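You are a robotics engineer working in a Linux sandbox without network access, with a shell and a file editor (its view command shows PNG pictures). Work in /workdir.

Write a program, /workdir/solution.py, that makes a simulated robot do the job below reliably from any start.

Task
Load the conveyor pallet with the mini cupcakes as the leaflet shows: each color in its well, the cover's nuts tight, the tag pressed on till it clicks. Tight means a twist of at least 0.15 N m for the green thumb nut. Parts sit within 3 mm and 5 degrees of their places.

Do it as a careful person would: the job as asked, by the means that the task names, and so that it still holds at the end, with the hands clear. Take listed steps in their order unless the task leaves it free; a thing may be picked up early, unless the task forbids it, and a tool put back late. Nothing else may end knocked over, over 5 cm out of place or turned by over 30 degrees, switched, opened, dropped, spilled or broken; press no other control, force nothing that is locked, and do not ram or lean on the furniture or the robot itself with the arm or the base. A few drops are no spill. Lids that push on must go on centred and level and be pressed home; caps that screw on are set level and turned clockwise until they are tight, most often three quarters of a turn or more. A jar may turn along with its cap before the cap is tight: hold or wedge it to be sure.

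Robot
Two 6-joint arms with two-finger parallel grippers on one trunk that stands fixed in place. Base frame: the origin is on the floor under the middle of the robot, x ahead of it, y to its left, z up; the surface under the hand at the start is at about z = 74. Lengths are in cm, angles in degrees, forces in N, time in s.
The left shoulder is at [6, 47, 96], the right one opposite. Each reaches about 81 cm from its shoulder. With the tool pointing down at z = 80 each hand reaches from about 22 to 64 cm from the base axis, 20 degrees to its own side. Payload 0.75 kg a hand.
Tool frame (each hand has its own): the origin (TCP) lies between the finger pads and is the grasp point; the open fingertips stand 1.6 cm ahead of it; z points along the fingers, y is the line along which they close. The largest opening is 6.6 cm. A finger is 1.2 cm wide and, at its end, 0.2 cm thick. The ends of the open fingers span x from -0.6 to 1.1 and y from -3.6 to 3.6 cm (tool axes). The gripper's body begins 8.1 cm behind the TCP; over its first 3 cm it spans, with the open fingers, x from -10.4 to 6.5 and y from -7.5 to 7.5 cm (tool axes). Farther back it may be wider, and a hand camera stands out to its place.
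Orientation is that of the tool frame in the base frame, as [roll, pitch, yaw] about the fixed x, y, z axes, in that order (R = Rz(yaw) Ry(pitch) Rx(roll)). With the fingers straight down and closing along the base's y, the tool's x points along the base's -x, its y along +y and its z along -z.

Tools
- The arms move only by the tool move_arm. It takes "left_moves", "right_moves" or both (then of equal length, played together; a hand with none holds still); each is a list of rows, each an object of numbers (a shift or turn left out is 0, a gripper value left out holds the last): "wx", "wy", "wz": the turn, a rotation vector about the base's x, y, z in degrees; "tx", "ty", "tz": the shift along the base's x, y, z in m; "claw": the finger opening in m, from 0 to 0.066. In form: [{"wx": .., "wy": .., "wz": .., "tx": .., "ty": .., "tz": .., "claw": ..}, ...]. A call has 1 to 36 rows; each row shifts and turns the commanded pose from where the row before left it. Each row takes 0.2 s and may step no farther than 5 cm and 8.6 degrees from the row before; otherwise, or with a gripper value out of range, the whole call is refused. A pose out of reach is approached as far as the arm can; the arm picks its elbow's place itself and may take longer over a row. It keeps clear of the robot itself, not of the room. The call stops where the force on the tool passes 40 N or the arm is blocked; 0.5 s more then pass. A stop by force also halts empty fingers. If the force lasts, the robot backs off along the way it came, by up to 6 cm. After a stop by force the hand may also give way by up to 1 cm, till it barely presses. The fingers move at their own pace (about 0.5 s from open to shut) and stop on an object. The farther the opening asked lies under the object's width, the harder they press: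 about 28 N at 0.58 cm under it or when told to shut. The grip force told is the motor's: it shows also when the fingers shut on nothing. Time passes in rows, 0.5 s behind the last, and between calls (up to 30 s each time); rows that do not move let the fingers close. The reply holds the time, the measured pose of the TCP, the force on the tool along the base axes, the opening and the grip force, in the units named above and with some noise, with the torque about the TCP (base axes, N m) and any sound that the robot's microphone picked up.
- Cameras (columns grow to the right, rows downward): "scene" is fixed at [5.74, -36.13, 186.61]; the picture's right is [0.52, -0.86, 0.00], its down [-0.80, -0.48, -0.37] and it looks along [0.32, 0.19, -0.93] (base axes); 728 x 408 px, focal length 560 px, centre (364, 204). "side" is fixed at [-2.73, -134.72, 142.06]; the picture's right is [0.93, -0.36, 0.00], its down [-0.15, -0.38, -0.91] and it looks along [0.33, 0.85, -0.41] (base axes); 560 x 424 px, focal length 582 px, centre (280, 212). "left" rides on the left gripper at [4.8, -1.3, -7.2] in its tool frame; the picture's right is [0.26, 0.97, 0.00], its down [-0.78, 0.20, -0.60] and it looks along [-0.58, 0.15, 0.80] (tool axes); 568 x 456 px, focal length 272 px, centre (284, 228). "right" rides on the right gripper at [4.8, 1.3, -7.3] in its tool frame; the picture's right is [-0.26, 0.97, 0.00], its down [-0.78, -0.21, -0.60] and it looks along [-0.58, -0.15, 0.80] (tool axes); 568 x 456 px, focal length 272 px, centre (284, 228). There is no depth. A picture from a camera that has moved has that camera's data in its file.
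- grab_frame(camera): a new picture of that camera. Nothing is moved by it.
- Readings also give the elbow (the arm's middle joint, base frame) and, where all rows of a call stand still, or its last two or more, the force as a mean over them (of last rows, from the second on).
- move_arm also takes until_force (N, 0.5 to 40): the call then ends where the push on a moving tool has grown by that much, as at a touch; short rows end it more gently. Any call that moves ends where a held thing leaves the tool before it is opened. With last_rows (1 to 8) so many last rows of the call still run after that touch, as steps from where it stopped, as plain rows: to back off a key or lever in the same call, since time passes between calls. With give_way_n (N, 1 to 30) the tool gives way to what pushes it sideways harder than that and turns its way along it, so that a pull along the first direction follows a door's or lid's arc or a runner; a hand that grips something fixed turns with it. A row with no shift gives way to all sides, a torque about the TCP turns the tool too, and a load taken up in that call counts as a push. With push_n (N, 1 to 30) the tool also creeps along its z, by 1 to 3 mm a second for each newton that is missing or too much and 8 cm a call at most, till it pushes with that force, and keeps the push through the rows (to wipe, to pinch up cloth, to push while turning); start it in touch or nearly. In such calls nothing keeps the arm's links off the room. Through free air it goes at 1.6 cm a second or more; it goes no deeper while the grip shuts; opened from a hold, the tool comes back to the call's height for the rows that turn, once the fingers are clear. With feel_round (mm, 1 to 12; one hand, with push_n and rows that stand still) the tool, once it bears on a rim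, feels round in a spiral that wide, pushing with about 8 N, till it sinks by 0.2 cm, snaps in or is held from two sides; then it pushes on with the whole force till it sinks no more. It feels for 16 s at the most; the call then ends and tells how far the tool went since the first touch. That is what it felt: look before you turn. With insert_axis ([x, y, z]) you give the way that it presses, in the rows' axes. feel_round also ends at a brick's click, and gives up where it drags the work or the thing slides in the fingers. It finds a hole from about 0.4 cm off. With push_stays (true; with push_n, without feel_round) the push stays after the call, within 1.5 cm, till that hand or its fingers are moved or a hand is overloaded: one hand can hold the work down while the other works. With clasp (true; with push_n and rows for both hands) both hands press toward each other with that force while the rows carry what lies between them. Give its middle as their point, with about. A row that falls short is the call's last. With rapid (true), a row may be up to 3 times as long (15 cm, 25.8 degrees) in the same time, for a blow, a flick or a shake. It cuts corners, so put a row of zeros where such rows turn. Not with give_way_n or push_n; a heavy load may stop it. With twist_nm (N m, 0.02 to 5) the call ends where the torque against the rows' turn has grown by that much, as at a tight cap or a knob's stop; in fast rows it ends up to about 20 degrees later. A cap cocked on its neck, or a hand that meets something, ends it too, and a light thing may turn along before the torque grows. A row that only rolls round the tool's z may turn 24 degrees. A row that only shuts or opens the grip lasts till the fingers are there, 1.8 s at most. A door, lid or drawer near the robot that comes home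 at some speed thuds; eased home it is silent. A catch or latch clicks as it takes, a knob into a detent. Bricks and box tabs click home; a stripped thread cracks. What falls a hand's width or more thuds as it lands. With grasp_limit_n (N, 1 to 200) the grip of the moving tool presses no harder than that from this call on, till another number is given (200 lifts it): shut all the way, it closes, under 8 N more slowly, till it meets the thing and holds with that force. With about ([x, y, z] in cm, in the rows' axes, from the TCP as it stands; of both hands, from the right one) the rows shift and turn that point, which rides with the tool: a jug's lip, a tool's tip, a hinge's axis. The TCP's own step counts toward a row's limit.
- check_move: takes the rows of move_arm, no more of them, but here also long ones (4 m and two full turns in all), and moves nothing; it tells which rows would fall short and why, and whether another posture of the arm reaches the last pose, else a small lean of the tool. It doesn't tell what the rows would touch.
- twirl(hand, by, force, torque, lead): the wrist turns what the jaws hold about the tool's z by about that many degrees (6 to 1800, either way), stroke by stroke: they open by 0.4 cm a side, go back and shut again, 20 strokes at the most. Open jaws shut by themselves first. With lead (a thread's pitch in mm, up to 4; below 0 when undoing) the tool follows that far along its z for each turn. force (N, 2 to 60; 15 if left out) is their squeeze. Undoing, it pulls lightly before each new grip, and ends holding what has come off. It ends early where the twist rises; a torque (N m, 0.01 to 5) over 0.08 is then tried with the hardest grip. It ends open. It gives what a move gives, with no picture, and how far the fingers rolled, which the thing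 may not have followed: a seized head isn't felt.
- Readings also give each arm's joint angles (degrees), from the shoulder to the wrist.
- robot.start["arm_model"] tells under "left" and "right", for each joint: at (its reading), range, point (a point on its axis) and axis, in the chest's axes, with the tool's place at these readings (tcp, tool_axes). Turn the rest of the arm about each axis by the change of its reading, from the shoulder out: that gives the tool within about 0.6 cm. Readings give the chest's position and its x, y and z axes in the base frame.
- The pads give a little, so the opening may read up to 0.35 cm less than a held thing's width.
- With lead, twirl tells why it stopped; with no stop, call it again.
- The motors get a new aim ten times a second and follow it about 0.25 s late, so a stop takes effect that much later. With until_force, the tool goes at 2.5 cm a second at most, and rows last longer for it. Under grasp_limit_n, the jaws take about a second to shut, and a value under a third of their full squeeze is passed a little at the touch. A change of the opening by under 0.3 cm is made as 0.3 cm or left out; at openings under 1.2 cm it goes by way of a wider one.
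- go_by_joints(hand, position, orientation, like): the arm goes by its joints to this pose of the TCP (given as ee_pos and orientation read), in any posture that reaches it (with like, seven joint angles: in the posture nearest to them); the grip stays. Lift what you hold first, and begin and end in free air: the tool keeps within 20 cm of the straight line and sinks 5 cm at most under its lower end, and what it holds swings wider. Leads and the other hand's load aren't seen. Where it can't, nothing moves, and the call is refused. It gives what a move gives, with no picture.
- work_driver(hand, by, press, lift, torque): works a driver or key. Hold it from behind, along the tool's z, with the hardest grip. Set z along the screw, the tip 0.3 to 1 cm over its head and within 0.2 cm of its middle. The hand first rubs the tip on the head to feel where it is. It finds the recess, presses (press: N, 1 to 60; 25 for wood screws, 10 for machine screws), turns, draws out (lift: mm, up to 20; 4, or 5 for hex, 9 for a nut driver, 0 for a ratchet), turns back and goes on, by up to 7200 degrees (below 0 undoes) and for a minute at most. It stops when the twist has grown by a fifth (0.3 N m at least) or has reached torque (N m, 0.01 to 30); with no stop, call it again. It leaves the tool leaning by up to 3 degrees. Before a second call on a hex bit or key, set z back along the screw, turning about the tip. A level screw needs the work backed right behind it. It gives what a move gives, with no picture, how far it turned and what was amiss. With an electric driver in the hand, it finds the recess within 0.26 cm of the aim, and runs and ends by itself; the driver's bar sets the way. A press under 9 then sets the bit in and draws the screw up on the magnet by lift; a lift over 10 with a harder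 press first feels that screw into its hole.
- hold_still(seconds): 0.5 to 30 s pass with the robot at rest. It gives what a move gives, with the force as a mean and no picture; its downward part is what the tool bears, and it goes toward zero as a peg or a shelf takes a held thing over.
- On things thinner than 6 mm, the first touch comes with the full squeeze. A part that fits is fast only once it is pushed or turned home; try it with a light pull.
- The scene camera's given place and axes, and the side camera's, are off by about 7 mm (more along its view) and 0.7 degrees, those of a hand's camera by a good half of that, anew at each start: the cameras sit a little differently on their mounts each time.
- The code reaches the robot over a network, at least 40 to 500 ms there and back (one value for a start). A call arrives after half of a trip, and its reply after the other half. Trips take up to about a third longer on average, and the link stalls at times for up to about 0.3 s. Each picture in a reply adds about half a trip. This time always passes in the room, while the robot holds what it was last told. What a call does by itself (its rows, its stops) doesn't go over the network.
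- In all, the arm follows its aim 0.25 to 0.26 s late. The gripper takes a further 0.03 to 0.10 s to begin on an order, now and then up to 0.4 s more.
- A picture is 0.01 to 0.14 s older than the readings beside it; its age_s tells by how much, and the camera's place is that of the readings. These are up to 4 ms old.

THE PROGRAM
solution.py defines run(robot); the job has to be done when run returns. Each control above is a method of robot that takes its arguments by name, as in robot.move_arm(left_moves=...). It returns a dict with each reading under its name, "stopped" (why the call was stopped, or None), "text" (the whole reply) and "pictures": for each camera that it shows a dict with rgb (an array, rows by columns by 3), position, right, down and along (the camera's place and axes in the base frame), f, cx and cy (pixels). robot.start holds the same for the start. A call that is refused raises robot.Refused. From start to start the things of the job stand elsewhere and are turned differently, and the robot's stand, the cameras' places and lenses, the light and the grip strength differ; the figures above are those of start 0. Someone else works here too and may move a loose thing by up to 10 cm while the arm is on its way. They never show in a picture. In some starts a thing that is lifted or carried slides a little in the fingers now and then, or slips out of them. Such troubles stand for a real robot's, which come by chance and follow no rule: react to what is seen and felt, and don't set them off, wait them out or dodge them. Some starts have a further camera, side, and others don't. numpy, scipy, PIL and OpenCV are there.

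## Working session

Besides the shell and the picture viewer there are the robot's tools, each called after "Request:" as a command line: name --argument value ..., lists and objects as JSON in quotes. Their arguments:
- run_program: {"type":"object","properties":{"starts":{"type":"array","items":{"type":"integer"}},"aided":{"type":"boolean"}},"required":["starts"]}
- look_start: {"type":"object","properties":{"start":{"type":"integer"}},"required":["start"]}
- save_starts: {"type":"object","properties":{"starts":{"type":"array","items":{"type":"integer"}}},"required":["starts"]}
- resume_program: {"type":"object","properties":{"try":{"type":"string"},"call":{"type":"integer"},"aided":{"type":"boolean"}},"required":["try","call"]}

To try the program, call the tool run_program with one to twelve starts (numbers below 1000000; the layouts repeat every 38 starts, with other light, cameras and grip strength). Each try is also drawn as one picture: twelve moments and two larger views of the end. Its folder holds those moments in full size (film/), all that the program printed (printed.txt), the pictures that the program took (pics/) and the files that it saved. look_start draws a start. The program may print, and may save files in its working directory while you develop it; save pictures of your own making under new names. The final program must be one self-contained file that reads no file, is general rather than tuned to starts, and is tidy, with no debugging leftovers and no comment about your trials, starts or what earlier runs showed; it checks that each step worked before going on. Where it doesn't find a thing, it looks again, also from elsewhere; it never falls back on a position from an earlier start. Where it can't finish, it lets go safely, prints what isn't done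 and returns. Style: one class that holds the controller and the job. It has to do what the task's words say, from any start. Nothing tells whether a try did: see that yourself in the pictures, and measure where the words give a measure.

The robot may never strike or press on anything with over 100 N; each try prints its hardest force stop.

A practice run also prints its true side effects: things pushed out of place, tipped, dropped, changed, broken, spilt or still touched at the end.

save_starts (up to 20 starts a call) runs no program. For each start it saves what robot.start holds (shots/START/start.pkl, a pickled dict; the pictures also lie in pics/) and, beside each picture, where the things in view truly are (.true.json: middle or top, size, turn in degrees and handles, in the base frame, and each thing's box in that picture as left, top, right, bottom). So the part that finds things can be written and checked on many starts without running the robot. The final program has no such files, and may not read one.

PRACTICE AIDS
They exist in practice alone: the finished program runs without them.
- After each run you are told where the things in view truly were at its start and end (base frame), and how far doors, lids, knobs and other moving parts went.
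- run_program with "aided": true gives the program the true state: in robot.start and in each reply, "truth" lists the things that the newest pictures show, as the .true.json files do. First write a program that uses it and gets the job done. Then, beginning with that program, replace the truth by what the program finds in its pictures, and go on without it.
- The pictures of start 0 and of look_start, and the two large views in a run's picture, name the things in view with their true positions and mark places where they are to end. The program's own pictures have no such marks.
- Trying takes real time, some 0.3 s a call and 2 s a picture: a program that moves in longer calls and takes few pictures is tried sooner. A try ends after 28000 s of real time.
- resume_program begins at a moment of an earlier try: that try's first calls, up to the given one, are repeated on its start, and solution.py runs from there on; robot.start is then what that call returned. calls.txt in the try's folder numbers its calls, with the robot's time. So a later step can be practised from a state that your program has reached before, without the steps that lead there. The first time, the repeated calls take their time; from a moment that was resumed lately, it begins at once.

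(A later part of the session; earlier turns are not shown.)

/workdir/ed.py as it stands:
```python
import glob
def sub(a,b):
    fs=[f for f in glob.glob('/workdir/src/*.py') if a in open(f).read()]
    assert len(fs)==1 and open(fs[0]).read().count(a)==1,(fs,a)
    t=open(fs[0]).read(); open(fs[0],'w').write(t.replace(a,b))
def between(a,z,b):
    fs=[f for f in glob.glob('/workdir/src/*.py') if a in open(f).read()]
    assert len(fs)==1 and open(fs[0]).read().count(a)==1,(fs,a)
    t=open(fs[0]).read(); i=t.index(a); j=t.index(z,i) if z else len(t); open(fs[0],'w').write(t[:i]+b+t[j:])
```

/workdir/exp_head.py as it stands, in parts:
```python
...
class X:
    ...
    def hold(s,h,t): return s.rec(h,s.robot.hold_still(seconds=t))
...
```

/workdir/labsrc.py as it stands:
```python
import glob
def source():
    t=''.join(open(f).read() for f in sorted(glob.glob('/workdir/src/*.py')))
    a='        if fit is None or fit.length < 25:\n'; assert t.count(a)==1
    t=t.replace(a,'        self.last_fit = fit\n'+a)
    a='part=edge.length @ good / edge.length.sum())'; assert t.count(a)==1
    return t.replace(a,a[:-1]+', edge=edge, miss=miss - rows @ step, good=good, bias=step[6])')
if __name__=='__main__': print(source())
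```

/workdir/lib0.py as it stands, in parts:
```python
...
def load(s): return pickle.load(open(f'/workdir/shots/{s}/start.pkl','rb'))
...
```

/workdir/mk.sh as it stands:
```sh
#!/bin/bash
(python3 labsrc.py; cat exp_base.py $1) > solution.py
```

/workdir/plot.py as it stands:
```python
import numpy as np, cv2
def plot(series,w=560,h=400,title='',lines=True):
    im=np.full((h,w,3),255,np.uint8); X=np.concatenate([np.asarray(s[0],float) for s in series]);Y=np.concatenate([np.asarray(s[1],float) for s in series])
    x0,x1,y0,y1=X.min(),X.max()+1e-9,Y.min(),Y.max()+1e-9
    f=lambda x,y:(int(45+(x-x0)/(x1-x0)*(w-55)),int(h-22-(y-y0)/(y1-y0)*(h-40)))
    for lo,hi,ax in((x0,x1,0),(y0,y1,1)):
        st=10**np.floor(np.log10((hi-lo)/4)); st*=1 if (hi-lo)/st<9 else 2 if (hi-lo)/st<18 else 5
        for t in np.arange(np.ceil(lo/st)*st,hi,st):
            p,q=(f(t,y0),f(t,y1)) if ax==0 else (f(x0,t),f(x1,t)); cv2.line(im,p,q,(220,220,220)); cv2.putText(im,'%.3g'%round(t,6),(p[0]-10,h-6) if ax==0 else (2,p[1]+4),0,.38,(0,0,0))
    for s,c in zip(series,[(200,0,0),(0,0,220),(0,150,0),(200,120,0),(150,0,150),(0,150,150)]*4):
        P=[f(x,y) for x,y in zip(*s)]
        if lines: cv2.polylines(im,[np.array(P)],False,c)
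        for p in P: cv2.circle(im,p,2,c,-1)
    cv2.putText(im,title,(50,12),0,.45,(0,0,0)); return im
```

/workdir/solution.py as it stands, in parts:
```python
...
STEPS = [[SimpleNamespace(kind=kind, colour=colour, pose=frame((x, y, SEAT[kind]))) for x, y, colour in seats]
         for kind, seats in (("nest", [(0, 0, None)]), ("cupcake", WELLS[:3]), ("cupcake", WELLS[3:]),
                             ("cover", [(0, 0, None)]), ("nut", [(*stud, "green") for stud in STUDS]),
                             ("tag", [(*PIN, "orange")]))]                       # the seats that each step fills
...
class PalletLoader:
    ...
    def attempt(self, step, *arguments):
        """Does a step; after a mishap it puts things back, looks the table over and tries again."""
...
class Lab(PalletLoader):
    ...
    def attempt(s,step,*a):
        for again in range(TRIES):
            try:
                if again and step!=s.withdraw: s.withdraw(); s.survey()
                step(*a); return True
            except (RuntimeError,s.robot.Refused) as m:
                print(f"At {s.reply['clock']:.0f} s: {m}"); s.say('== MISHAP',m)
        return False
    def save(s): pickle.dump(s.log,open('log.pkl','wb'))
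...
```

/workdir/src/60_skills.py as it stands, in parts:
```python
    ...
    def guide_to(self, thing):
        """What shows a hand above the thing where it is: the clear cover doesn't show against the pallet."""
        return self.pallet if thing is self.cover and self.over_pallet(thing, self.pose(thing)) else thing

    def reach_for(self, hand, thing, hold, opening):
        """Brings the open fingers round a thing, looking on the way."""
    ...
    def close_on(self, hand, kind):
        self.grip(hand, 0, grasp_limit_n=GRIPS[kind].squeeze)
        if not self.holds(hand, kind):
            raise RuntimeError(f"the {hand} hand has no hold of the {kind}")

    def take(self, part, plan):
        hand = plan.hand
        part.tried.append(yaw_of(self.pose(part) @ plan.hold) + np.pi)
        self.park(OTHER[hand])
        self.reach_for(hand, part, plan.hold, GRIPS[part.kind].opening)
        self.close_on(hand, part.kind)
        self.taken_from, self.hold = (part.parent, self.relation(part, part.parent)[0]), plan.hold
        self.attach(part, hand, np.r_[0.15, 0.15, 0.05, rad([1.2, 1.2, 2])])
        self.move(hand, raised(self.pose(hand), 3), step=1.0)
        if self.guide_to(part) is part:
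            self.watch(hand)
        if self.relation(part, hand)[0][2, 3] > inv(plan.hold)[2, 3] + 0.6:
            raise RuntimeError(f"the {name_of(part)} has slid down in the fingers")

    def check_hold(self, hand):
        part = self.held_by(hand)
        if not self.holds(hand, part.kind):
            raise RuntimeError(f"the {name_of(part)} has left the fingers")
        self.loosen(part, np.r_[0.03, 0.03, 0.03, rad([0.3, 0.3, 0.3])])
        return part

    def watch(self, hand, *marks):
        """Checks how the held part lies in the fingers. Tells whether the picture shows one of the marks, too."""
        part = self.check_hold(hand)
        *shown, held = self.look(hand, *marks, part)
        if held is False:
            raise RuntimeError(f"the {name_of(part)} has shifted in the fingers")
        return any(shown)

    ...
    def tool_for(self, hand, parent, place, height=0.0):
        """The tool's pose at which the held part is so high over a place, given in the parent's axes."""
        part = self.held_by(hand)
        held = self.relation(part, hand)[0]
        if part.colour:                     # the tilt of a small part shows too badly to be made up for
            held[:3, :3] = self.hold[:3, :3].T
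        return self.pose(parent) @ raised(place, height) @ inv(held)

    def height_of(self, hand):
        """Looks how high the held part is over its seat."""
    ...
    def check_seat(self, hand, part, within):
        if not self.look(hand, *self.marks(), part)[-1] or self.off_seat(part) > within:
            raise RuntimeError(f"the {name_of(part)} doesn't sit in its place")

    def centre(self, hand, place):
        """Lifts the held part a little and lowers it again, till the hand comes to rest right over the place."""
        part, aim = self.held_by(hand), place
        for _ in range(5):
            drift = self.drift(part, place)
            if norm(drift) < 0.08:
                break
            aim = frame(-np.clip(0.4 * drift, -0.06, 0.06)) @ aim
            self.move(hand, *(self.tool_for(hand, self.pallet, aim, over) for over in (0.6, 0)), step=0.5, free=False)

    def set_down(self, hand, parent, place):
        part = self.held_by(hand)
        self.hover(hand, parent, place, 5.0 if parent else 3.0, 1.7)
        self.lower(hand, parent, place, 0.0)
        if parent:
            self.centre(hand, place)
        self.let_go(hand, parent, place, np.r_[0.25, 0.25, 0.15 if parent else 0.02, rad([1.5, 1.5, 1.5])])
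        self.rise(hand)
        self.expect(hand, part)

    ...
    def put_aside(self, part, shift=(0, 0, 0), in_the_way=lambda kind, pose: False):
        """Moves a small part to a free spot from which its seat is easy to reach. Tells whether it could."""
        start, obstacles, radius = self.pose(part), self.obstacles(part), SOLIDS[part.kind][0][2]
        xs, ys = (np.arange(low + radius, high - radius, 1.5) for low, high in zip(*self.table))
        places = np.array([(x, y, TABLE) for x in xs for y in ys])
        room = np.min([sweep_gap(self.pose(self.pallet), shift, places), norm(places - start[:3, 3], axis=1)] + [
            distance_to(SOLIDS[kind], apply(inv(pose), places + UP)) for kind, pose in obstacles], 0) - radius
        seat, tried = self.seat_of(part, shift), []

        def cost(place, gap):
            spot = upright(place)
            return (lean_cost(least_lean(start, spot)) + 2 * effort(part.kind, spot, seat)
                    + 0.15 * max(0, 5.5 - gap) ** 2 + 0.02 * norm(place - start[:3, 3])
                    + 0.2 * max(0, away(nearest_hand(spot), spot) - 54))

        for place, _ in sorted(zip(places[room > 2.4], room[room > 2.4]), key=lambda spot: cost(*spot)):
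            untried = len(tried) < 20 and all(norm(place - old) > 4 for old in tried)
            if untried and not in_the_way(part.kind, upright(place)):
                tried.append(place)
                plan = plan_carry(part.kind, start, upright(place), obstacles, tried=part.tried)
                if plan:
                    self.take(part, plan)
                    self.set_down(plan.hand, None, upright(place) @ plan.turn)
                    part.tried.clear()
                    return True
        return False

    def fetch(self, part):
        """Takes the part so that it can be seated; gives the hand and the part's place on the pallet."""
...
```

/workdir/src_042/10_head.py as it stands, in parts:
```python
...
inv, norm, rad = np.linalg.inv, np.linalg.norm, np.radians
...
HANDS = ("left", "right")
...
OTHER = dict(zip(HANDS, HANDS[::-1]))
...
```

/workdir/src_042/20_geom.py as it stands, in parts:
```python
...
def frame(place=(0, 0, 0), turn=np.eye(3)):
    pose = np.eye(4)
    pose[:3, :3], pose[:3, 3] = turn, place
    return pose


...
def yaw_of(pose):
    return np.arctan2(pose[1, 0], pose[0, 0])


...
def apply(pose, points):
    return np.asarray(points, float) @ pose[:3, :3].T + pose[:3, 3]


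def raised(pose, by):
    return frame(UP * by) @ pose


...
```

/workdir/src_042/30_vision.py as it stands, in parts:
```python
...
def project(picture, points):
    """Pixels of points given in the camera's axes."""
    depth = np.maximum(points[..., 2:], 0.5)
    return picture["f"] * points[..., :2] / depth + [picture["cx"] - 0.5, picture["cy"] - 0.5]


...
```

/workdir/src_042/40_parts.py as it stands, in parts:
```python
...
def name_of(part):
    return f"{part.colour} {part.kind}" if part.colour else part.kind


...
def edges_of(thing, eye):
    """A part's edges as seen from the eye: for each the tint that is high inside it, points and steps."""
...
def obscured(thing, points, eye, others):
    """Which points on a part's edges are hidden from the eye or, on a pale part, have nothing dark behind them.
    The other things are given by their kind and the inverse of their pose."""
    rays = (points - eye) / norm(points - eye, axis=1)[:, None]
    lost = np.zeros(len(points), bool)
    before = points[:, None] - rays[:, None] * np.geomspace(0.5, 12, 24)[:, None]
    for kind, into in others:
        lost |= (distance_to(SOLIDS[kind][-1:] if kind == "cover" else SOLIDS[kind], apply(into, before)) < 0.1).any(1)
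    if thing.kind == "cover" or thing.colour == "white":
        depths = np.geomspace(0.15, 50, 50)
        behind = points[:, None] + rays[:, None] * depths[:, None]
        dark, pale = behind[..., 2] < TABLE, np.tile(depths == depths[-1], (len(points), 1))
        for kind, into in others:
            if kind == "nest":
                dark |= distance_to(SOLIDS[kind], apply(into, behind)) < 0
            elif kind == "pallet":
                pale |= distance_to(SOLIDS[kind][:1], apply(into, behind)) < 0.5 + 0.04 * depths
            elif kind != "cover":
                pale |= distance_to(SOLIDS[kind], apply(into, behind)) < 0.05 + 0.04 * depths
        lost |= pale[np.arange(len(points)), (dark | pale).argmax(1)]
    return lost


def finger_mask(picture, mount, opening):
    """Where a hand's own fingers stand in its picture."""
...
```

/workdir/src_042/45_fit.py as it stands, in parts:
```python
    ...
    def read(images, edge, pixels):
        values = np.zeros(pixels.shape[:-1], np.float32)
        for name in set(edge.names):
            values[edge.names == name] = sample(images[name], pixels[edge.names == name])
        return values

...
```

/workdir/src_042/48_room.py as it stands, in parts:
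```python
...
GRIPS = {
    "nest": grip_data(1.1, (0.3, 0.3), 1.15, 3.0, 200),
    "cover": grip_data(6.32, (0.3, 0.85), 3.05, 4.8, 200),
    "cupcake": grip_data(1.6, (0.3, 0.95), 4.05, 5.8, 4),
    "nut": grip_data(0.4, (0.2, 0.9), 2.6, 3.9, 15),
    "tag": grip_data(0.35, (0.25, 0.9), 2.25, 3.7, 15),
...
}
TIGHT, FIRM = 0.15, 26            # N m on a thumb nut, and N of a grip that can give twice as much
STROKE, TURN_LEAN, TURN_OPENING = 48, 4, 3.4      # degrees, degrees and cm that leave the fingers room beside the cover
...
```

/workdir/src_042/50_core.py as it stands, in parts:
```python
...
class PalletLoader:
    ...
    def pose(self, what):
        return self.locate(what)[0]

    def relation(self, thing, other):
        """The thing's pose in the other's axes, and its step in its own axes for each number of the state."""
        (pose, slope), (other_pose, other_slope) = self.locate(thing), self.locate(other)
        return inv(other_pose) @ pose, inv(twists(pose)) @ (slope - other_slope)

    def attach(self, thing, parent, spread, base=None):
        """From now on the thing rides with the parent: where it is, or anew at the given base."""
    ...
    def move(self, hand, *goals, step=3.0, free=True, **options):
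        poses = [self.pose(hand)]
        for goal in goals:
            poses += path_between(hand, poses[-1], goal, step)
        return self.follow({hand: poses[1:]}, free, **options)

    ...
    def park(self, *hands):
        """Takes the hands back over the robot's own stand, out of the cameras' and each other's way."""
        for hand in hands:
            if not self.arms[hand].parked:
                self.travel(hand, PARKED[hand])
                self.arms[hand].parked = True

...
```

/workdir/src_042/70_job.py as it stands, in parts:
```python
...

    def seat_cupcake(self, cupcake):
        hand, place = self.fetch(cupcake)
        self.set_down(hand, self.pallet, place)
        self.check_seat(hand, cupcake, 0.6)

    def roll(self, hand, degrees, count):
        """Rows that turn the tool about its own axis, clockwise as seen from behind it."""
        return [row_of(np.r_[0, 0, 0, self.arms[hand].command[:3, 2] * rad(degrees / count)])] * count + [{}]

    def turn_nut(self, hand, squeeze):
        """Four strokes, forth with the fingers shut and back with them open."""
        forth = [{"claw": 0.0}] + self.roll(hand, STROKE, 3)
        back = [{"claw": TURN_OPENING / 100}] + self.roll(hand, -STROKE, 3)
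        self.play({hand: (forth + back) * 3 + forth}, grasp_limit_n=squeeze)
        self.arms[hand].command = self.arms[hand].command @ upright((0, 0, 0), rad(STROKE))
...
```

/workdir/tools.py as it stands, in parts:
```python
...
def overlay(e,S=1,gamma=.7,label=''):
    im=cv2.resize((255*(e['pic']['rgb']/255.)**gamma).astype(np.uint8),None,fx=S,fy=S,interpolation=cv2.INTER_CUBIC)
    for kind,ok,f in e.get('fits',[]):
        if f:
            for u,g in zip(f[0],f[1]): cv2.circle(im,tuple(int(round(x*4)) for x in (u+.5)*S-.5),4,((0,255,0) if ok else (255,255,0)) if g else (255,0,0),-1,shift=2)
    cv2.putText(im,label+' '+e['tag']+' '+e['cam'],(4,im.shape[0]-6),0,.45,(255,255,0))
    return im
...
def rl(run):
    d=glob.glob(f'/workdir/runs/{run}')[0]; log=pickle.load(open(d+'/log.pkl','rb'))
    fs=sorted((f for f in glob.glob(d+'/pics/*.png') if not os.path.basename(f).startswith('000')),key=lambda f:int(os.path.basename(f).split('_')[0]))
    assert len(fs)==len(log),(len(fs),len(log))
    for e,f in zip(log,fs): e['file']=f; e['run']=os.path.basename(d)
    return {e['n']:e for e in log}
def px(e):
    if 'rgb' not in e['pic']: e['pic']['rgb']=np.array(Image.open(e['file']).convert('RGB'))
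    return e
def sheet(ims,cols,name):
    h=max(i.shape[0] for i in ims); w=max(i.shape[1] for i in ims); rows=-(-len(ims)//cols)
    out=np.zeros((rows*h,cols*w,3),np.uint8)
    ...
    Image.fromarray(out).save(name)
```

```bash
cd /workdir && cat v.py | head -20; cat > q7.py <<'E'
from tools import *
L=rl('044_start3029')
ims=[overlay(px(L[n]),1,label=str(n)) for n in (46,47,55,56)]
n=[k for k,e in L.items() if 'ear_height' in e['tag'] and k>56][:2]
ims+=[overlay(px(L[k]),1,label=str(k)) for k in n]
sheet(ims,3,'a.png'); print(n)
E
python q7.py; grep -n "ear_height.*pallet" runs/044_start3029/log.txt | cut -c1-120
```

```text
# v.py out.png cols [raw] run:n,n ...
from tools import *
a=sys.argv[1:]; out,cols=a[0],int(a[1]); raw='raw' in a; ims=[]
for x in a[2:]:
    if ':' not in x: continue
    r,ns=x.split(':'); L=rl(r)
    for n in ns.split(','):
        e=px(L[int(n)])
        if raw: e['fits']=[]
        ims.append(overlay(e,1,.8,r[-7:]+' #'+n))
sheet(ims,cols,out)
[64, 65]
168:   #46 ear_height right pallet BAD true [44.3, 1.6, 75.9] tilt 0 off [-0.26  0.35 -0.  ]
170:   #47 ear_height left pallet BAD p0.57 l605 s5 true [44.3, 1.6, 75.9] tilt 0 off [-0.26  0.35 -0.  ]
211:   #55 ear_height right pallet BAD true [44.3, 1.6, 75.9] tilt 0 off [-0.19  0.3  -0.  ]
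213:   #56 ear_height left pallet BAD p0.32 l536 s8 true [44.3, 1.6, 75.9] tilt 0 off [-0.19  0.3  -0.  ]
253:   #64 ear_height right pallet BAD true [44.3, 1.6, 75.9] tilt 0 off [-0.16  0.28 -0.  ]
255:   #65 ear_height left pallet ok p0.60 l532 s2 true [44.3, 1.6, 75.9] tilt 0 off [-0.14  0.3  -0.  ]
258:   #66 ear_height right pallet BAD true [44.3, 1.6, 75.9] tilt 0 off [-0.13  0.31 -0.  ]
260:   #67 ear_height left pallet ok p1.00 l274 s0 true [44.3, 1.6, 75.9] tilt 0 off [-0.12  0.31 -0.  ]
264:   #68 ear_height right pallet BAD true [44.3, 1.6, 75.9] tilt 0 off [-0.12  0.32 -0.  ]
266:   #69 ear_height left pallet ok p1.00 l330 s1 true [44.3, 1.6, 75.9] tilt 0 off [-0.11  0.32 -0.  ]
269:   #70 ear_height right pallet BAD true [44.3, 1.6, 75.9] tilt 0 off [-0.11  0.32 -0.  ]
271:   #71 ear_height left pallet ok p0.99 l395 s1 true [44.3, 1.6, 75.9] tilt 0 off [-0.1   0.33 -0.  ]
274:   #72 ear_height right pallet BAD true [44.3, 1.6, 75.9] tilt 0 off [-0.1   0.33 -0.  ]
276:   #73 ear_height left pallet ok p0.93 l391 s1 true [44.3, 1.6, 75.9] tilt 0 off [-0.1   0.33  0.  ]
```

View /workdir/a.png

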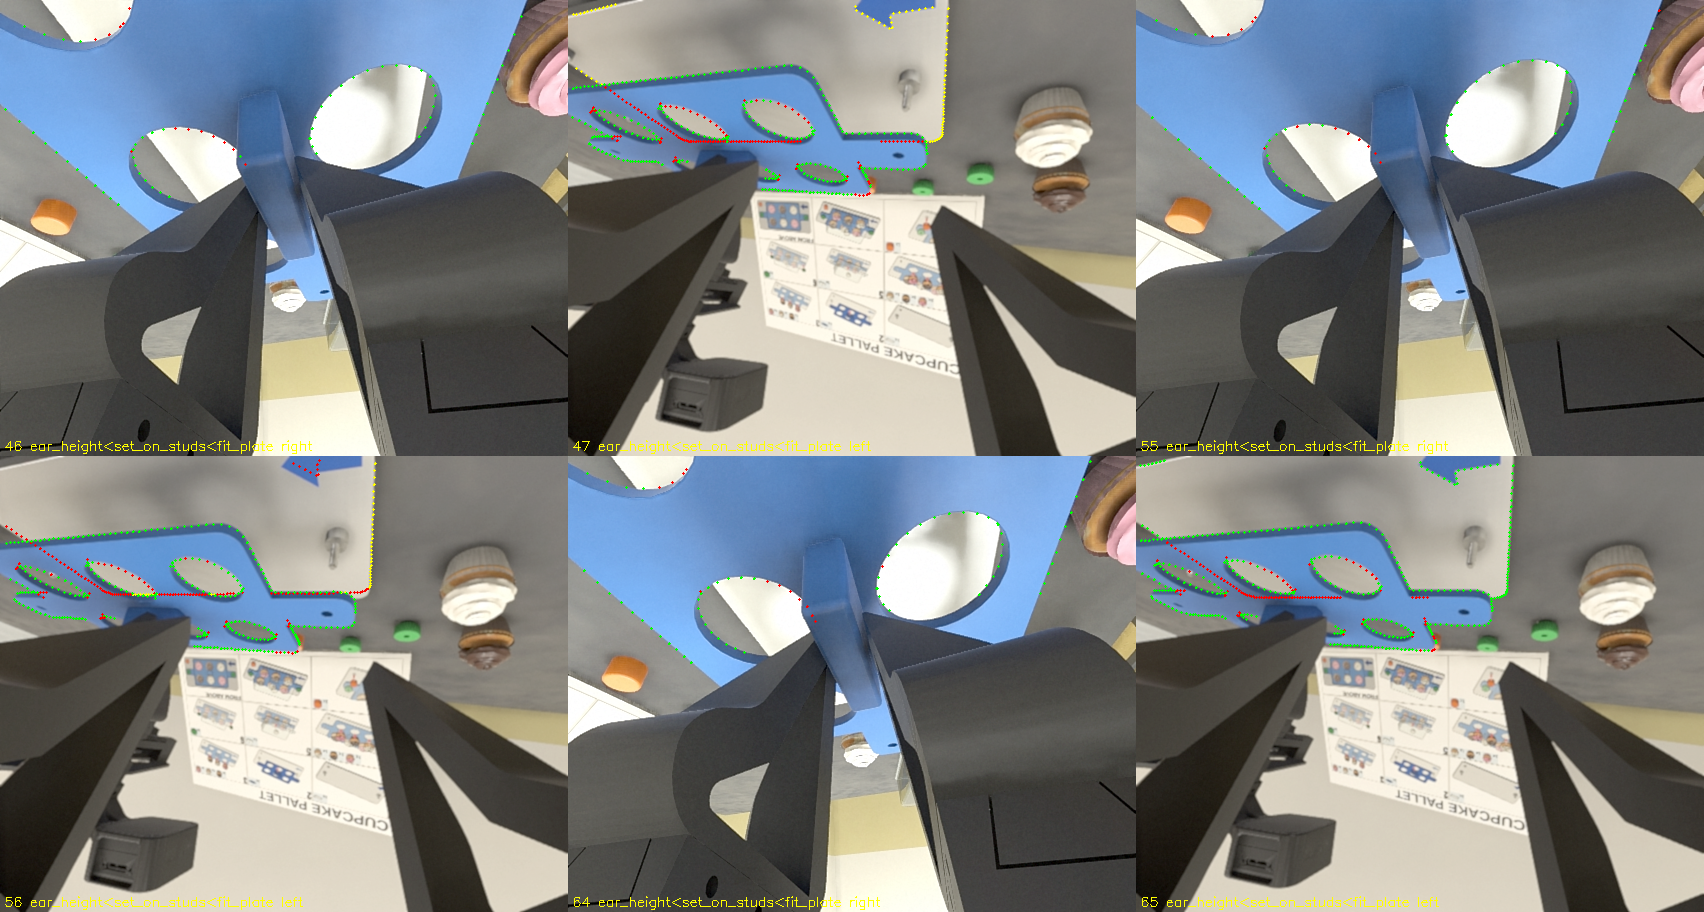

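```bash
cd /workdir && cat > q8.py <<'E'
import pickle,glob,sys,re,numpy as np
np.set_printoptions(suppress=True,precision=3,linewidth=200)
inv=np.linalg.inv
C=lambda v:complex(v[0],v[1])
g=lambda l:[np.array([float(x) for x in m.split()]) for m in re.findall(r'\[([-0-9. e]+)\]',l)]
X=[]
for f in sorted(glob.glob('runs/%s_*/rec.pkl'%sys.argv[1])):
    R=pickle.load(open(f,'rb')); L={e['n']:e for e in pickle.load(open(f.replace('rec','log'),'rb'))}
    dy=np.mean([(r['true']['yaw']-r['true']['eyaw']+180)%360-180 for r in R if r['true']])
    off=lambda r:r['true']['d']*np.exp(-1j*np.radians(r['true']['eyaw']+dy))-C(r['seat'])
    T=open(f.replace('rec.pkl','log.txt')).read().split('\n'); picks=[]
    for i,l in enumerate(T):
        if l.startswith('GRIP') and 'cupcake' in l:
            j=i-1
            while ' err ' not in T[j]: j-=1
            goal,err=g(T[j])[:2]
            j=i-1
            while not T[j].startswith('   #'): j-=1
            e=L[int(T[j].split()[0][1:])]; tool=e['tools'][e['cam']].copy(); tool[:3,3]=goal-err
            cup=min((p for k,c,p in e['things'] if k=='cupcake'),key=lambda p:np.linalg.norm((p-tool)[:2,3]))
            last=(inv(tool)@cup)[:3,3],tool,float(l.split()[3]); W=[]
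        if l.startswith('   #') and ' watch ' in l and 'cupcake' in l and 'rel' in l: W.append(g(l)[-1])
        if l.startswith('DRIFT') and last: picks.append((last,W)); last=None
    firsts=[r for k,r in enumerate(R) if r['what']=='try' and (k==0 or R[k-1]['what']!='try')]; finals=[r for r in R if r['what']=='final']
    assert len(firsts)==len(picks)==len(finals),f
    for ((p0,tool,w),W),r,fin in zip(picks,firsts,finals):
        head=np.exp(-1j*np.arctan2(-r['tool'][1,0],-r['tool'][0,0])); Rm=r['tool'][:3,:3]
        p1=(inv(r['tool'])@r['rel'])[:3,3]
        d=Rm@(p1-p0); ch=C(d)*head
        err=(C(r['rel'][:2,3])-C(r['seat'])-off(r))*head
        zerr=r['rel'][2,3]-1.2-(r['true']['z']-77.9)
        X.append((ch.real,ch.imag,d[2],err.real,err.imag,zerr,p0[1],p1[1],w,np.degrees(np.arccos(-r['tool'][2,2])),r['hand']=='left',['pink','white','brown'].index(r['colour'])))
X=np.array(X); N='chx chy chz ex ey ez y0 y1 w lean left col'.split()
print(N); print(X.mean(0)); print(X.std(0)); print(np.corrcoef(X.T)[3:6].round(2))
print('error without vision',(X[:,3:6]-X[:,:3]).mean(0),(X[:,3:6]-X[:,:3]).std(0))
for k in(3,4,5):
    A=np.c_[X[:,:3],np.ones(len(X))]; b=np.linalg.lstsq(A,X[:,k],rcond=None)[0]; print(N[k],b,(X[:,k]-A@b).std())
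for c in range(3): print(c,X[X[:,11]==c,3:6].mean(0))
print([ (X[k:k+6,3].mean().round(2),X[k:k+6,3].std().round(2)) for k in range(0,len(X),6)])
E
python q8.py 044
```

```text
['chx', 'chy', 'chz', 'ex', 'ey', 'ez', 'y0', 'y1', 'w', 'lean', 'left', 'col']
[ 0.115  0.015 -0.122  0.138  0.012 -0.055 -0.003  0.011  3.928  6.031  0.319  1.   ]
[0.108 0.073 0.115 0.114 0.092 0.092 0.045 0.065 0.09  7.06  0.466 0.816]
[[ 0.59  0.35 -0.43  1.    0.34 -0.52 -0.08  0.34 -0.27 -0.15  0.44 -0.07]
 [ 0.27  0.61 -0.14  0.34  1.   -0.08  0.16  0.8  -0.25 -0.17  0.05 -0.04]
 [-0.47 -0.17  0.48 -0.52 -0.08  1.    0.09 -0.13  0.24 -0.09 -0.22 -0.54]]
error without vision [ 0.024 -0.003  0.067] [0.101 0.075 0.108]
ex [ 0.485  0.26  -0.244  0.049] 0.0856106520284289
ey [ 0.094  0.726  0.017 -0.008] 0.07214128746070957
ez [-0.298  0.006  0.289  0.015] 0.07459211589560585
0 [0.139 0.01  0.002]
1 [ 0.157  0.023 -0.047]
2 [ 0.119  0.002 -0.118]
[(np.float64(0.23), np.float64(0.09)), (np.float64(0.23), np.float64(0.08)), (np.float64(0.11), np.float64(0.13)), (np.float64(0.17), np.float64(0.09)), (np.float64(0.08), np.float64(0.06)), (np.float64(0.19), np.float64(0.09)), (np.float64(0.09), np.float64(0.07)), (np.float64(0.08), np.float64(0.16)), (np.float64(0.07), np.float64(0.06)), (np.float64(0.13), np.float64(0.13)), (np.float64(0.1), np.float64(0.08)), (np.float64(0.16), np.float64(0.09))]
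```

```bash
cd /workdir && python - <<'E'
from ed import *
sub('''    rays = (points - eye) / norm(points - eye, axis=1)[:, None]
    lost = np.zeros(len(points), bool)
    before = points[:, None] - rays[:, None] * np.geomspace(0.5, 12, 24)[:, None]
''','''    distances = norm(points - eye, axis=1)[:, None]
    rays, lost = (points - eye) / distances, np.zeros(len(points), bool)
    before = points[:, None] - rays[:, None] * np.minimum(np.arange(0.5, 20, 0.5), distances)[..., None]
''')
between('    def centre(self, hand, place):','    def set_down(','''    def centre(self, hand, goal):
        """Lifts the hand a little and lowers it again, till it comes to rest right over the goal."""
        aim = goal
        for _ in range(5):
            drift = (self.pose(hand) - goal)[:3, 3] * (1, 1, 0)
            if norm(drift) < 0.08:
                break
            aim = frame(-0.25 * drift) @ aim
            self.move(hand, raised(aim, 0.6), aim, step=0.5, free=False)

''')
sub('''            self.centre(hand, place)
''','''            self.centre(hand, self.tool_for(hand, parent, place))
''')
sub('''            held[:3, :3] = self.hold[:3, :3].T
''','''            held[:3, :3] = self.hold[:3, :3].T
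        if part.kind == "cupcake":          # the fingers centre it, and from so near it looks a little farther off
            held[:3, 3] = held[:3, 3] * (1, 0, 1) + (0.11, 0, -0.08)
''')
between('    def seat_cupcake(self','    def roll(','''    def seat_cupcake(self, cupcake):
        """Sets the cupcake in its well; and anew, aiming off, while it stands far from the middle."""
        hand, place = self.fetch(cupcake)
        aim = place
        for last in (False, False, True):
            self.set_down(hand, self.pallet, aim)
            self.check_seat(hand, cupcake, 0.6)
            drift = self.drift(cupcake, place)
            if last or norm(drift) < OFF_CENTRE:
                break
            aim = frame(-0.6 * drift) @ aim
            self.take(cupcake, hand, self.hold)

''')
sub('''TIGHT, FIRM =''','''OFF_CENTRE = 0.22                 # a cupcake may be 0.3 from its place, and a picture tells that only so well
TIGHT, FIRM =''')
between('    def take(self, part, plan):','    def check_hold(','''    def take(self, part, hand, hold):
        part.tried.append(yaw_of(self.pose(part) @ hold) + np.pi)
        self.park(OTHER[hand])
        self.reach_for(hand, part, hold, GRIPS[part.kind].opening)
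        self.close_on(hand, part.kind)
        self.taken_from, self.hold = (part.parent, self.relation(part, part.parent)[0]), hold
        self.attach(part, hand, np.r_[0.15, 0.15, 0.05, rad([1.2, 1.2, 2])])
        self.move(hand, raised(self.pose(hand), 3), step=1.0)
        if self.guide_to(part) is part:
            self.watch(hand)
        if self.relation(part, hand)[0][2, 3] > inv(hold)[2, 3] + 0.6:
            raise RuntimeError(f"the {name_of(part)} has slid down in the fingers")

''')
sub('''                    self.take(part, plan)
                    self.set_down''','''                    self.take(part, plan.hand, plan.hold)
                    self.set_down''')
sub('''                self.take(part, plan)
                return''','''                self.take(part, plan.hand, plan.hold)
                return''')
E
grep -n "self.take(" src/*.py; awk 'length>120{print FILENAME": "FNR}' src/*.py; diff <(cat src_042/*.py) <(cat src/*.py)
cat > q9.py <<'E'
import sys,glob,time
from tools import *
def evalsrc(src,cases):
    G={}; exec(''.join(open(f).read() for f in sorted(glob.glob('/workdir/%s/*.py'%src))),G); out=[]
    for e,kind,colour,P in cases:
        thing=SimpleNamespace(kind=kind,colour=colour); others=[(k,inv(p)) for k,c,p in e['things'] if p is not P]
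        mask=finger_mask(e['pic'],inv(e['tools'][e['cam']])@e['eye'],e['opening'][e['cam']])
        hid=lambda points,pixels,pose:(mask[tuple(pixels.round().astype(int).T[::-1])]>0)|G['obscured'](thing,apply(e['eye']@pose,points),e['eye'][:3,3],others)
        f=G['fit_edges'](e['pic'],thing,inv(e['eye'])@P,np.diag(np.r_[.08,.08,.08,rad([.2,.2,.2])]**2),hid)
        out.append((f.part,f.length) if f else (np.nan,0))
    return np.array(out)
cases=[]
for r in ['044_start3029','044_start3031','044_start3040','044_start3042','031_start42','031_start45','031_start47']:
    for n,e in rl(r).items():
        if e['cam'] in HANDS and ('ear_height' in e['tag'] and n%2 or n%9==0 or r=='044_start3029' and n in(47,56)):
            px(e)
            for k in {f[0] for f in e['fits']}-{'fingers'}:
                T=min((t for t in e['things'] if t[0]==k),key=lambda t:norm((t[2]-e['tools'][e['cam']])[:2,3])); cases.append((e,*T))
res=[]
for s in('src_042','src'):
    t=time.time(); res.append(evalsrc(s,cases)); print(s,len(cases),time.time()-t)
K=np.array([c[1] for c in cases])
for k in sorted(set(K)):
    for r in res:
        a=r[K==k]; ok=a[:,1]>=25; print(k,len(a),'seen',ok.sum(),'part',np.percentile(a[ok,0],[0,5,25,50]),'len',np.percentile(a[ok,1],[0,5,50]).round())
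for c,a,b in zip(cases,*res):
    if abs(a[0]-b[0])>.15 or (a[1]<25)!=(b[1]<25) or b[0]<.7: print(c[0]['run'],c[0]['n'],c[0]['tag'],c[1],a,b)
E
python q9.py
```

```text
src/60_skills.py:186:                    self.take(part, plan.hand, plan.hold)
src/60_skills.py:198:                self.take(part, plan.hand, plan.hold)
src/70_job.py:76:            self.take(cupcake, hand, self.hold)
395,397c395,397
<     rays = (points - eye) / norm(points - eye, axis=1)[:, None]
<     lost = np.zeros(len(points), bool)
<     before = points[:, None] - rays[:, None] * np.geomspace(0.5, 12, 24)[:, None]
---
>     distances = norm(points - eye, axis=1)[:, None]
>     rays, lost = (points - eye) / distances, np.zeros(len(points), bool)
>     before = points[:, None] - rays[:, None] * np.minimum(np.arange(0.5, 20, 0.5), distances)[..., None]
608a609
> OFF_CENTRE = 0.22                 # a cupcake may be 0.3 from its place, and a picture tells that only so well
1136,1138c1137,1138
<     def take(self, part, plan):
<         hand = plan.hand
<         part.tried.append(yaw_of(self.pose(part) @ plan.hold) + np.pi)
---
>     def take(self, part, hand, hold):
>         part.tried.append(yaw_of(self.pose(part) @ hold) + np.pi)
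1140c1140
<         self.reach_for(hand, part, plan.hold, GRIPS[part.kind].opening)
---
>         self.reach_for(hand, part, hold, GRIPS[part.kind].opening)
1142c1142
<         self.taken_from, self.hold = (part.parent, self.relation(part, part.parent)[0]), plan.hold
---
>         self.taken_from, self.hold = (part.parent, self.relation(part, part.parent)[0]), hold
1147c1147
<         if self.relation(part, hand)[0][2, 3] > inv(plan.hold)[2, 3] + 0.6:
---
>         if self.relation(part, hand)[0][2, 3] > inv(hold)[2, 3] + 0.6:
1174a1175,1176
>         if part.kind == "cupcake":          # the fingers centre it, and from so near it looks a little farther off
>             held[:3, 3] = held[:3, 3] * (1, 0, 1) + (0.11, 0, -0.08)
1195a1198,1201
>     def drift(self, part, place):
>         """How far sideways the part is from a place on the pallet."""
>         return (self.relation(part, self.pallet)[0] - place)[:3, 3] * (1, 1, 0)
> 
1209c1215
<             drift = (self.relation(part, self.pallet)[0] - place)[:3, 3] * (1, 1, 0)
---
>             drift = self.drift(part, place)
1229a1236,1245
>     def centre(self, hand, goal):
>         """Lifts the hand a little and lowers it again, till it comes to rest right over the goal."""
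>         aim = goal
>         for _ in range(5):
>             drift = (self.pose(hand) - goal)[:3, 3] * (1, 1, 0)
>             if norm(drift) < 0.08:
>                 break
>             aim = frame(-0.25 * drift) @ aim
>             self.move(hand, raised(aim, 0.6), aim, step=0.5, free=False)
> 
1233a1250,1251
>         if parent:
>             self.centre(hand, self.tool_for(hand, parent, place))
1279c1297
<                     self.take(part, plan)
---
>                     self.take(part, plan.hand, plan.hold)
1291c1309
<                 self.take(part, plan)
---
>                 self.take(part, plan.hand, plan.hold)
1479a1498
>         """Sets the cupcake in its well; and anew, aiming off, while it stands far from the middle."""
1481,1482c1500,1508
<         self.set_down(hand, self.pallet, place)
<         self.check_seat(hand, cupcake, 0.6)
---
>         aim = place
>         for last in (False, False, True):
>             self.set_down(hand, self.pallet, aim)
>             self.check_seat(hand, cupcake, 0.6)
>             drift = self.drift(cupcake, place)
>             if last or norm(drift) < OFF_CENTRE:
>                 break
>             aim = frame(-0.6 * drift) @ aim
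>             self.take(cupcake, hand, self.hold)
src_042 316 33.00965714454651
src 316 45.98718214035034
cover 14 seen 14 part [0.83 0.86 0.93 0.96] len [ 60. 285. 514.]
cover 14 seen 14 part [0.83 0.86 0.93 0.96] len [ 60. 283. 514.]
cupcake 50 seen 50 part [0.86 0.87 0.91 0.96] len [ 95. 141. 252.]
cupcake 50 seen 50 part [0.86 0.87 0.91 0.96] len [ 95. 141. 252.]
nest 106 seen 106 part [0.36 0.55 0.81 0.87] len [400. 458. 986.]
nest 106 seen 106 part [0.36 0.55 0.81 0.9 ] len [412. 458. 986.]
nut 18 seen 18 part [0.94 0.95 0.98 1.  ] len [126. 150. 222.]
nut 18 seen 18 part [0.94 0.95 0.98 1.  ] len [126. 150. 222.]
pallet 123 seen 111 part [0.54 0.76 0.97 1.  ] len [ 62. 136. 390.]
pallet 123 seen 111 part [0.5  0.91 0.98 1.  ] len [ 75. 190. 373.]
tag 5 seen 5 part [0.96 0.97 1.   1.  ] len [127. 137. 190.]
tag 5 seen 5 part [0.96 0.97 1.   1.  ] len [127. 137. 190.]
044_start3029 47 ear_height<set_on_studs<fit_plate pallet [  0.6  566.82] [  1.   334.99]
044_start3029 56 ear_height<set_on_studs<fit_plate pallet [  0.56 569.41] [  1.   313.96]
044_start3029 65 ear_height<set_on_studs<fit_plate pallet [  0.61 514.11] [  1.   310.65]
044_start3031 39 ear_height<set_on_studs<fit_plate pallet [  0.82 700.42] [  0.99 453.49]
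044_start3031 41 ear_height<set_on_studs<fit_plate pallet [  0.83 389.95] [  1.   291.96]
031_start42 41 ear_height<fit_plate<fill pallet [  0.76 726.17] [  0.99 439.55]
031_start42 103 ear_height<fit_plate<fill nest [  0.81 517.43] [  1.   411.95]
031_start42 109 ear_height<wiggle_on<fit_plate nest [  0.54 399.55] [  0.55 412.64]
031_start42 111 ear_height<fit_plate<fill nest [  0.37 460.81] [  0.36 471.67]
031_start47 39 ear_height<fit_plate<fill pallet [  0.79 736.19] [  1.   508.11]
031_start47 101 ear_height<fit_plate<fill pallet [  0.73 348.42] [  0.93 448.3 ]
031_start47 103 ear_height<fit_plate<fill nest [  0.55 461.32] [  0.56 473.89]
031_start47 105 ear_height<wiggle_on<fit_plate nest [  0.55 470.43] [  0.55 470.44]
031_start47 109 ear_height<wiggle_on<fit_plate nest [  0.65 492.13] [  0.65 492.13]
031_start47 111 ear_height<wiggle_on<fit_plate nest [  0.64 514.25] [  0.64 514.25]
031_start47 119 ear_height<fit_plate<fill pallet [  0.76 326.45] [  0.95 407.68]
031_start47 121 ear_height<fit_plate<fill nest [  0.58 446.65] [  0.59 459.13]
031_start47 123 ear_height<wiggle_on<fit_plate nest [  0.51 447.67] [  0.51 447.68]
031_start47 127 ear_height<wiggle_on<fit_plate nest [  0.58 510.38] [  0.57 503.71]
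031_start47 129 ear_height<wiggle_on<fit_plate pallet [  0.54 197.72] [  0.54 194.49]
031_start47 129 ear_height<wiggle_on<fit_plate nest [  0.36 429.21] [  0.39 417.1 ]
031_start47 131 ear_height<wiggle_on<fit_plate nest [  0.55 457.64] [  0.55 457.67]
031_start47 141 ear_height<fit_plate<fill nest [  0.84 565.09] [  1.   471.89]
031_start47 143 ear_height<fit_plate<fill pallet [  0.84 240.1 ] [  1.   310.26]
031_start47 144 ear_height<fit_plate<fill nest [  0.63 483.86] [  0.63 483.85]
031_start47 151 ear_height<wiggle_on<fit_plate pallet [  0.92 102.55] [  0.5  213.56]
031_start47 153 ear_height<wiggle_on<fit_plate pallet [  0.78 262.17] [  0.96 278.88]
031_start47 153 ear_height<wiggle_on<fit_plate nest [  0.65 545.85] [  0.66 543.45]
031_start47 155 ear_height<wiggle_on<fit_plate nest [  0.37 565.31] [  0.37 537.54]
031_start47 157 ear_height<fit_plate<fill nest [  0.55 521.19] [  0.55 508.82]
```

```bash
cd /workdir && cat > q10.py <<'E'
from tools import *
L=rl('031_start47'); ims=[]
for n in (151,129):
  for src in('src_042','src'):
    G={}; exec(''.join(open(f).read() for f in sorted(glob.glob('/workdir/%s/*.py'%src))),G)
    e=px(L[n]); P=[p for k,c,p in e['things'] if k=='pallet'][0]; thing=SimpleNamespace(kind='pallet',colour=None); others=[(k,inv(p)) for k,c,p in e['things'] if p is not P]
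    im=e['pic']['rgb'].copy()
    for _,pts,_ in edges_of(thing,apply(inv(P),e['eye'][:3,3])):
        W=apply(P,pts); h=G['obscured'](thing,W,e['eye'][:3,3],others)
        for u,k in zip(project(e['pic'],apply(inv(e['eye']),W)),h): cv2.circle(im,tuple(int(x) for x in u),2,(255,0,0) if k else (0,255,0),-1)
    ims.append(im)
sheet(ims,2,'a.png')
E
python q10.py
```

```text
(no output)
```

View /workdir/a.png

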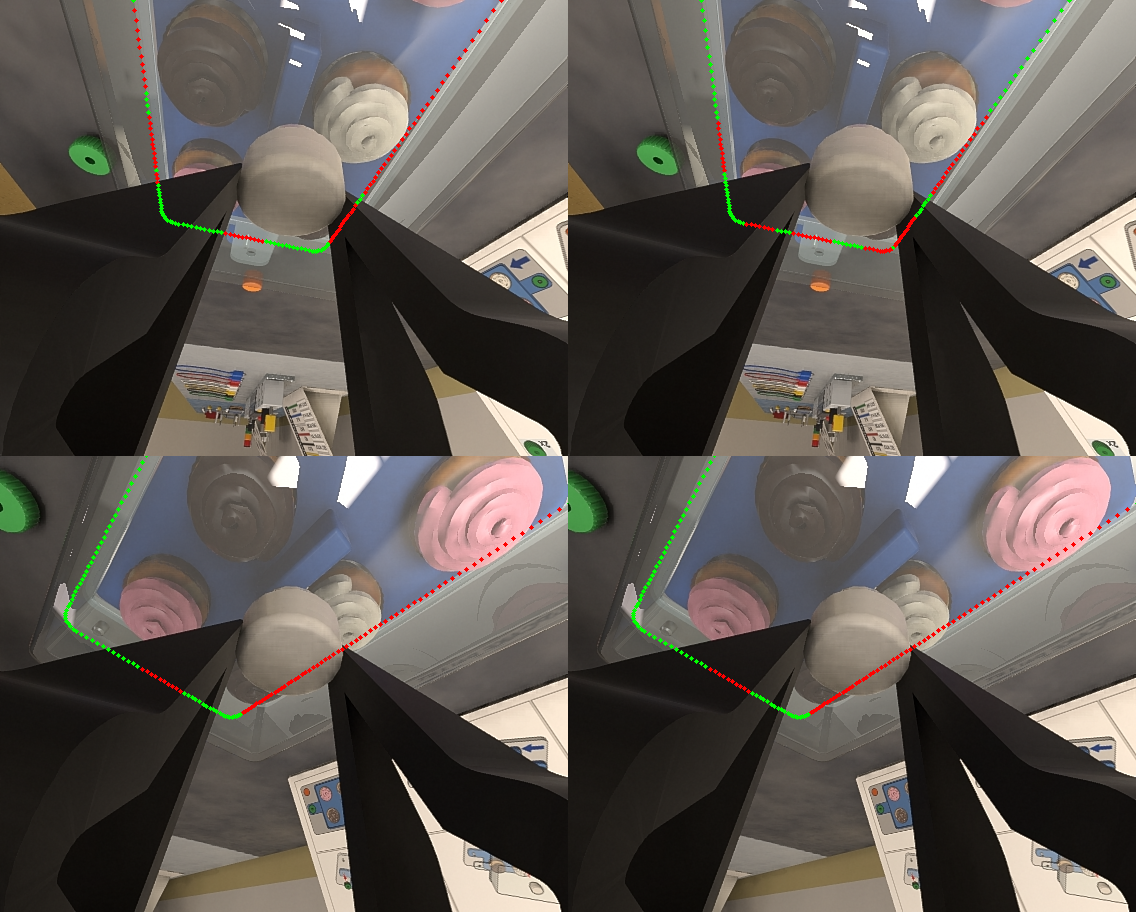

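```bash
cd /workdir && python - <<'E'
from ed import *
sub('''    before = points[:, None] - rays[:, None] * np.minimum(np.arange(0.5, 20, 0.5), distances)[..., None]
''','''    backs = np.minimum(np.r_[np.geomspace(0.5, 3, 14), np.arange(3.5, 18, 0.5)], distances)
    before = points[:, None] - rays[:, None] * backs[..., None]
''')
E
python q9.py | grep -v " nest \["
cat > e15.py <<'E'
OFF_CENTRE=0.12
class Lab2(Lab):
    rec=[]
    def tru(s,p):
        T=s.truth; z=lambda t:complex(*t['centre'][:2]); P=[t for t in T if t['name']=='conveyor pallet']
        C=[t for t in T if 'mini' in t['name'] and p.colour in t['name']]
        if not P or not C: return None
        C=min(C,key=lambda t:abs(z(t)-complex(*s.pose(p)[:2,3])))
        return dict(d=z(C)-z(P[0]),yaw=P[0]['yaw'],eyaw=np.degrees(yaw_of(s.pose(s.pallet))),tilt=C['tilt'],z=C['centre'][2])
    def check_seat(s,h,p,w):
        super().check_seat(h,p,w)
        s.rec.append(dict(hand=h,colour=p.colour,seat=p.seat.pose[:2,3].copy(),rel=s.relation(p,s.pallet)[0],tool=inv(s.pose(s.pallet))@s.pose(h),true=s.tru(p)))
def run(robot):
    s=Lab2(robot)
    try:
        if s.attempt(s.get_ready): print(all(s.attempt(s.fill, step) for step in STEPS[:3] for _ in step))
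        s.attempt(s.withdraw)
    finally: s.save(); pickle.dump(s.rec,open('rec.pkl','wb'))
E
bash mk.sh e15.py; python -m py_compile solution.py
```

```text
src_042 316 30.426881074905396
src 316 43.56255531311035
cover 14 seen 14 part [0.83 0.86 0.93 0.96] len [ 60. 285. 514.]
cover 14 seen 14 part [0.83 0.86 0.93 0.96] len [ 60. 283. 514.]
cupcake 50 seen 50 part [0.86 0.87 0.91 0.96] len [ 95. 141. 252.]
cupcake 50 seen 50 part [0.86 0.87 0.91 0.96] len [ 95. 141. 252.]
nest 106 seen 106 part [0.36 0.55 0.81 0.87] len [400. 458. 986.]
nest 106 seen 106 part [0.36 0.55 0.81 0.9 ] len [413. 458. 986.]
nut 18 seen 18 part [0.94 0.95 0.98 1.  ] len [126. 150. 222.]
nut 18 seen 18 part [0.94 0.95 0.98 1.  ] len [126. 150. 222.]
pallet 123 seen 111 part [0.54 0.76 0.97 1.  ] len [ 62. 136. 390.]
pallet 123 seen 109 part [0.54 0.85 0.98 1.  ] len [ 42. 175. 373.]
tag 5 seen 5 part [0.96 0.97 1.   1.  ] len [127. 137. 190.]
tag 5 seen 5 part [0.96 0.97 1.   1.  ] len [127. 137. 190.]
044_start3029 47 ear_height<set_on_studs<fit_plate pallet [  0.6  566.82] [  1.   334.99]
044_start3029 56 ear_height<set_on_studs<fit_plate pallet [  0.56 569.41] [  1.   313.96]
044_start3029 65 ear_height<set_on_studs<fit_plate pallet [  0.61 514.11] [  1.   310.65]
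044_start3031 39 ear_height<set_on_studs<fit_plate pallet [  0.82 700.42] [  0.98 494.24]
044_start3031 41 ear_height<set_on_studs<fit_plate pallet [  0.83 389.95] [  1.   291.96]
031_start42 41 ear_height<fit_plate<fill pallet [  0.76 726.17] [  0.99 439.55]
031_start47 39 ear_height<fit_plate<fill pallet [  0.79 736.19] [  1.   508.11]
031_start47 129 ear_height<wiggle_on<fit_plate pallet [  0.54 197.72] [  0.54 194.49]
031_start47 155 ear_height<wiggle_on<fit_plate pallet [ 1.   64.17] [nan  0.]
031_start47 157 ear_height<fit_plate<fill pallet [ 0.93 61.5 ] [nan  0.]
```

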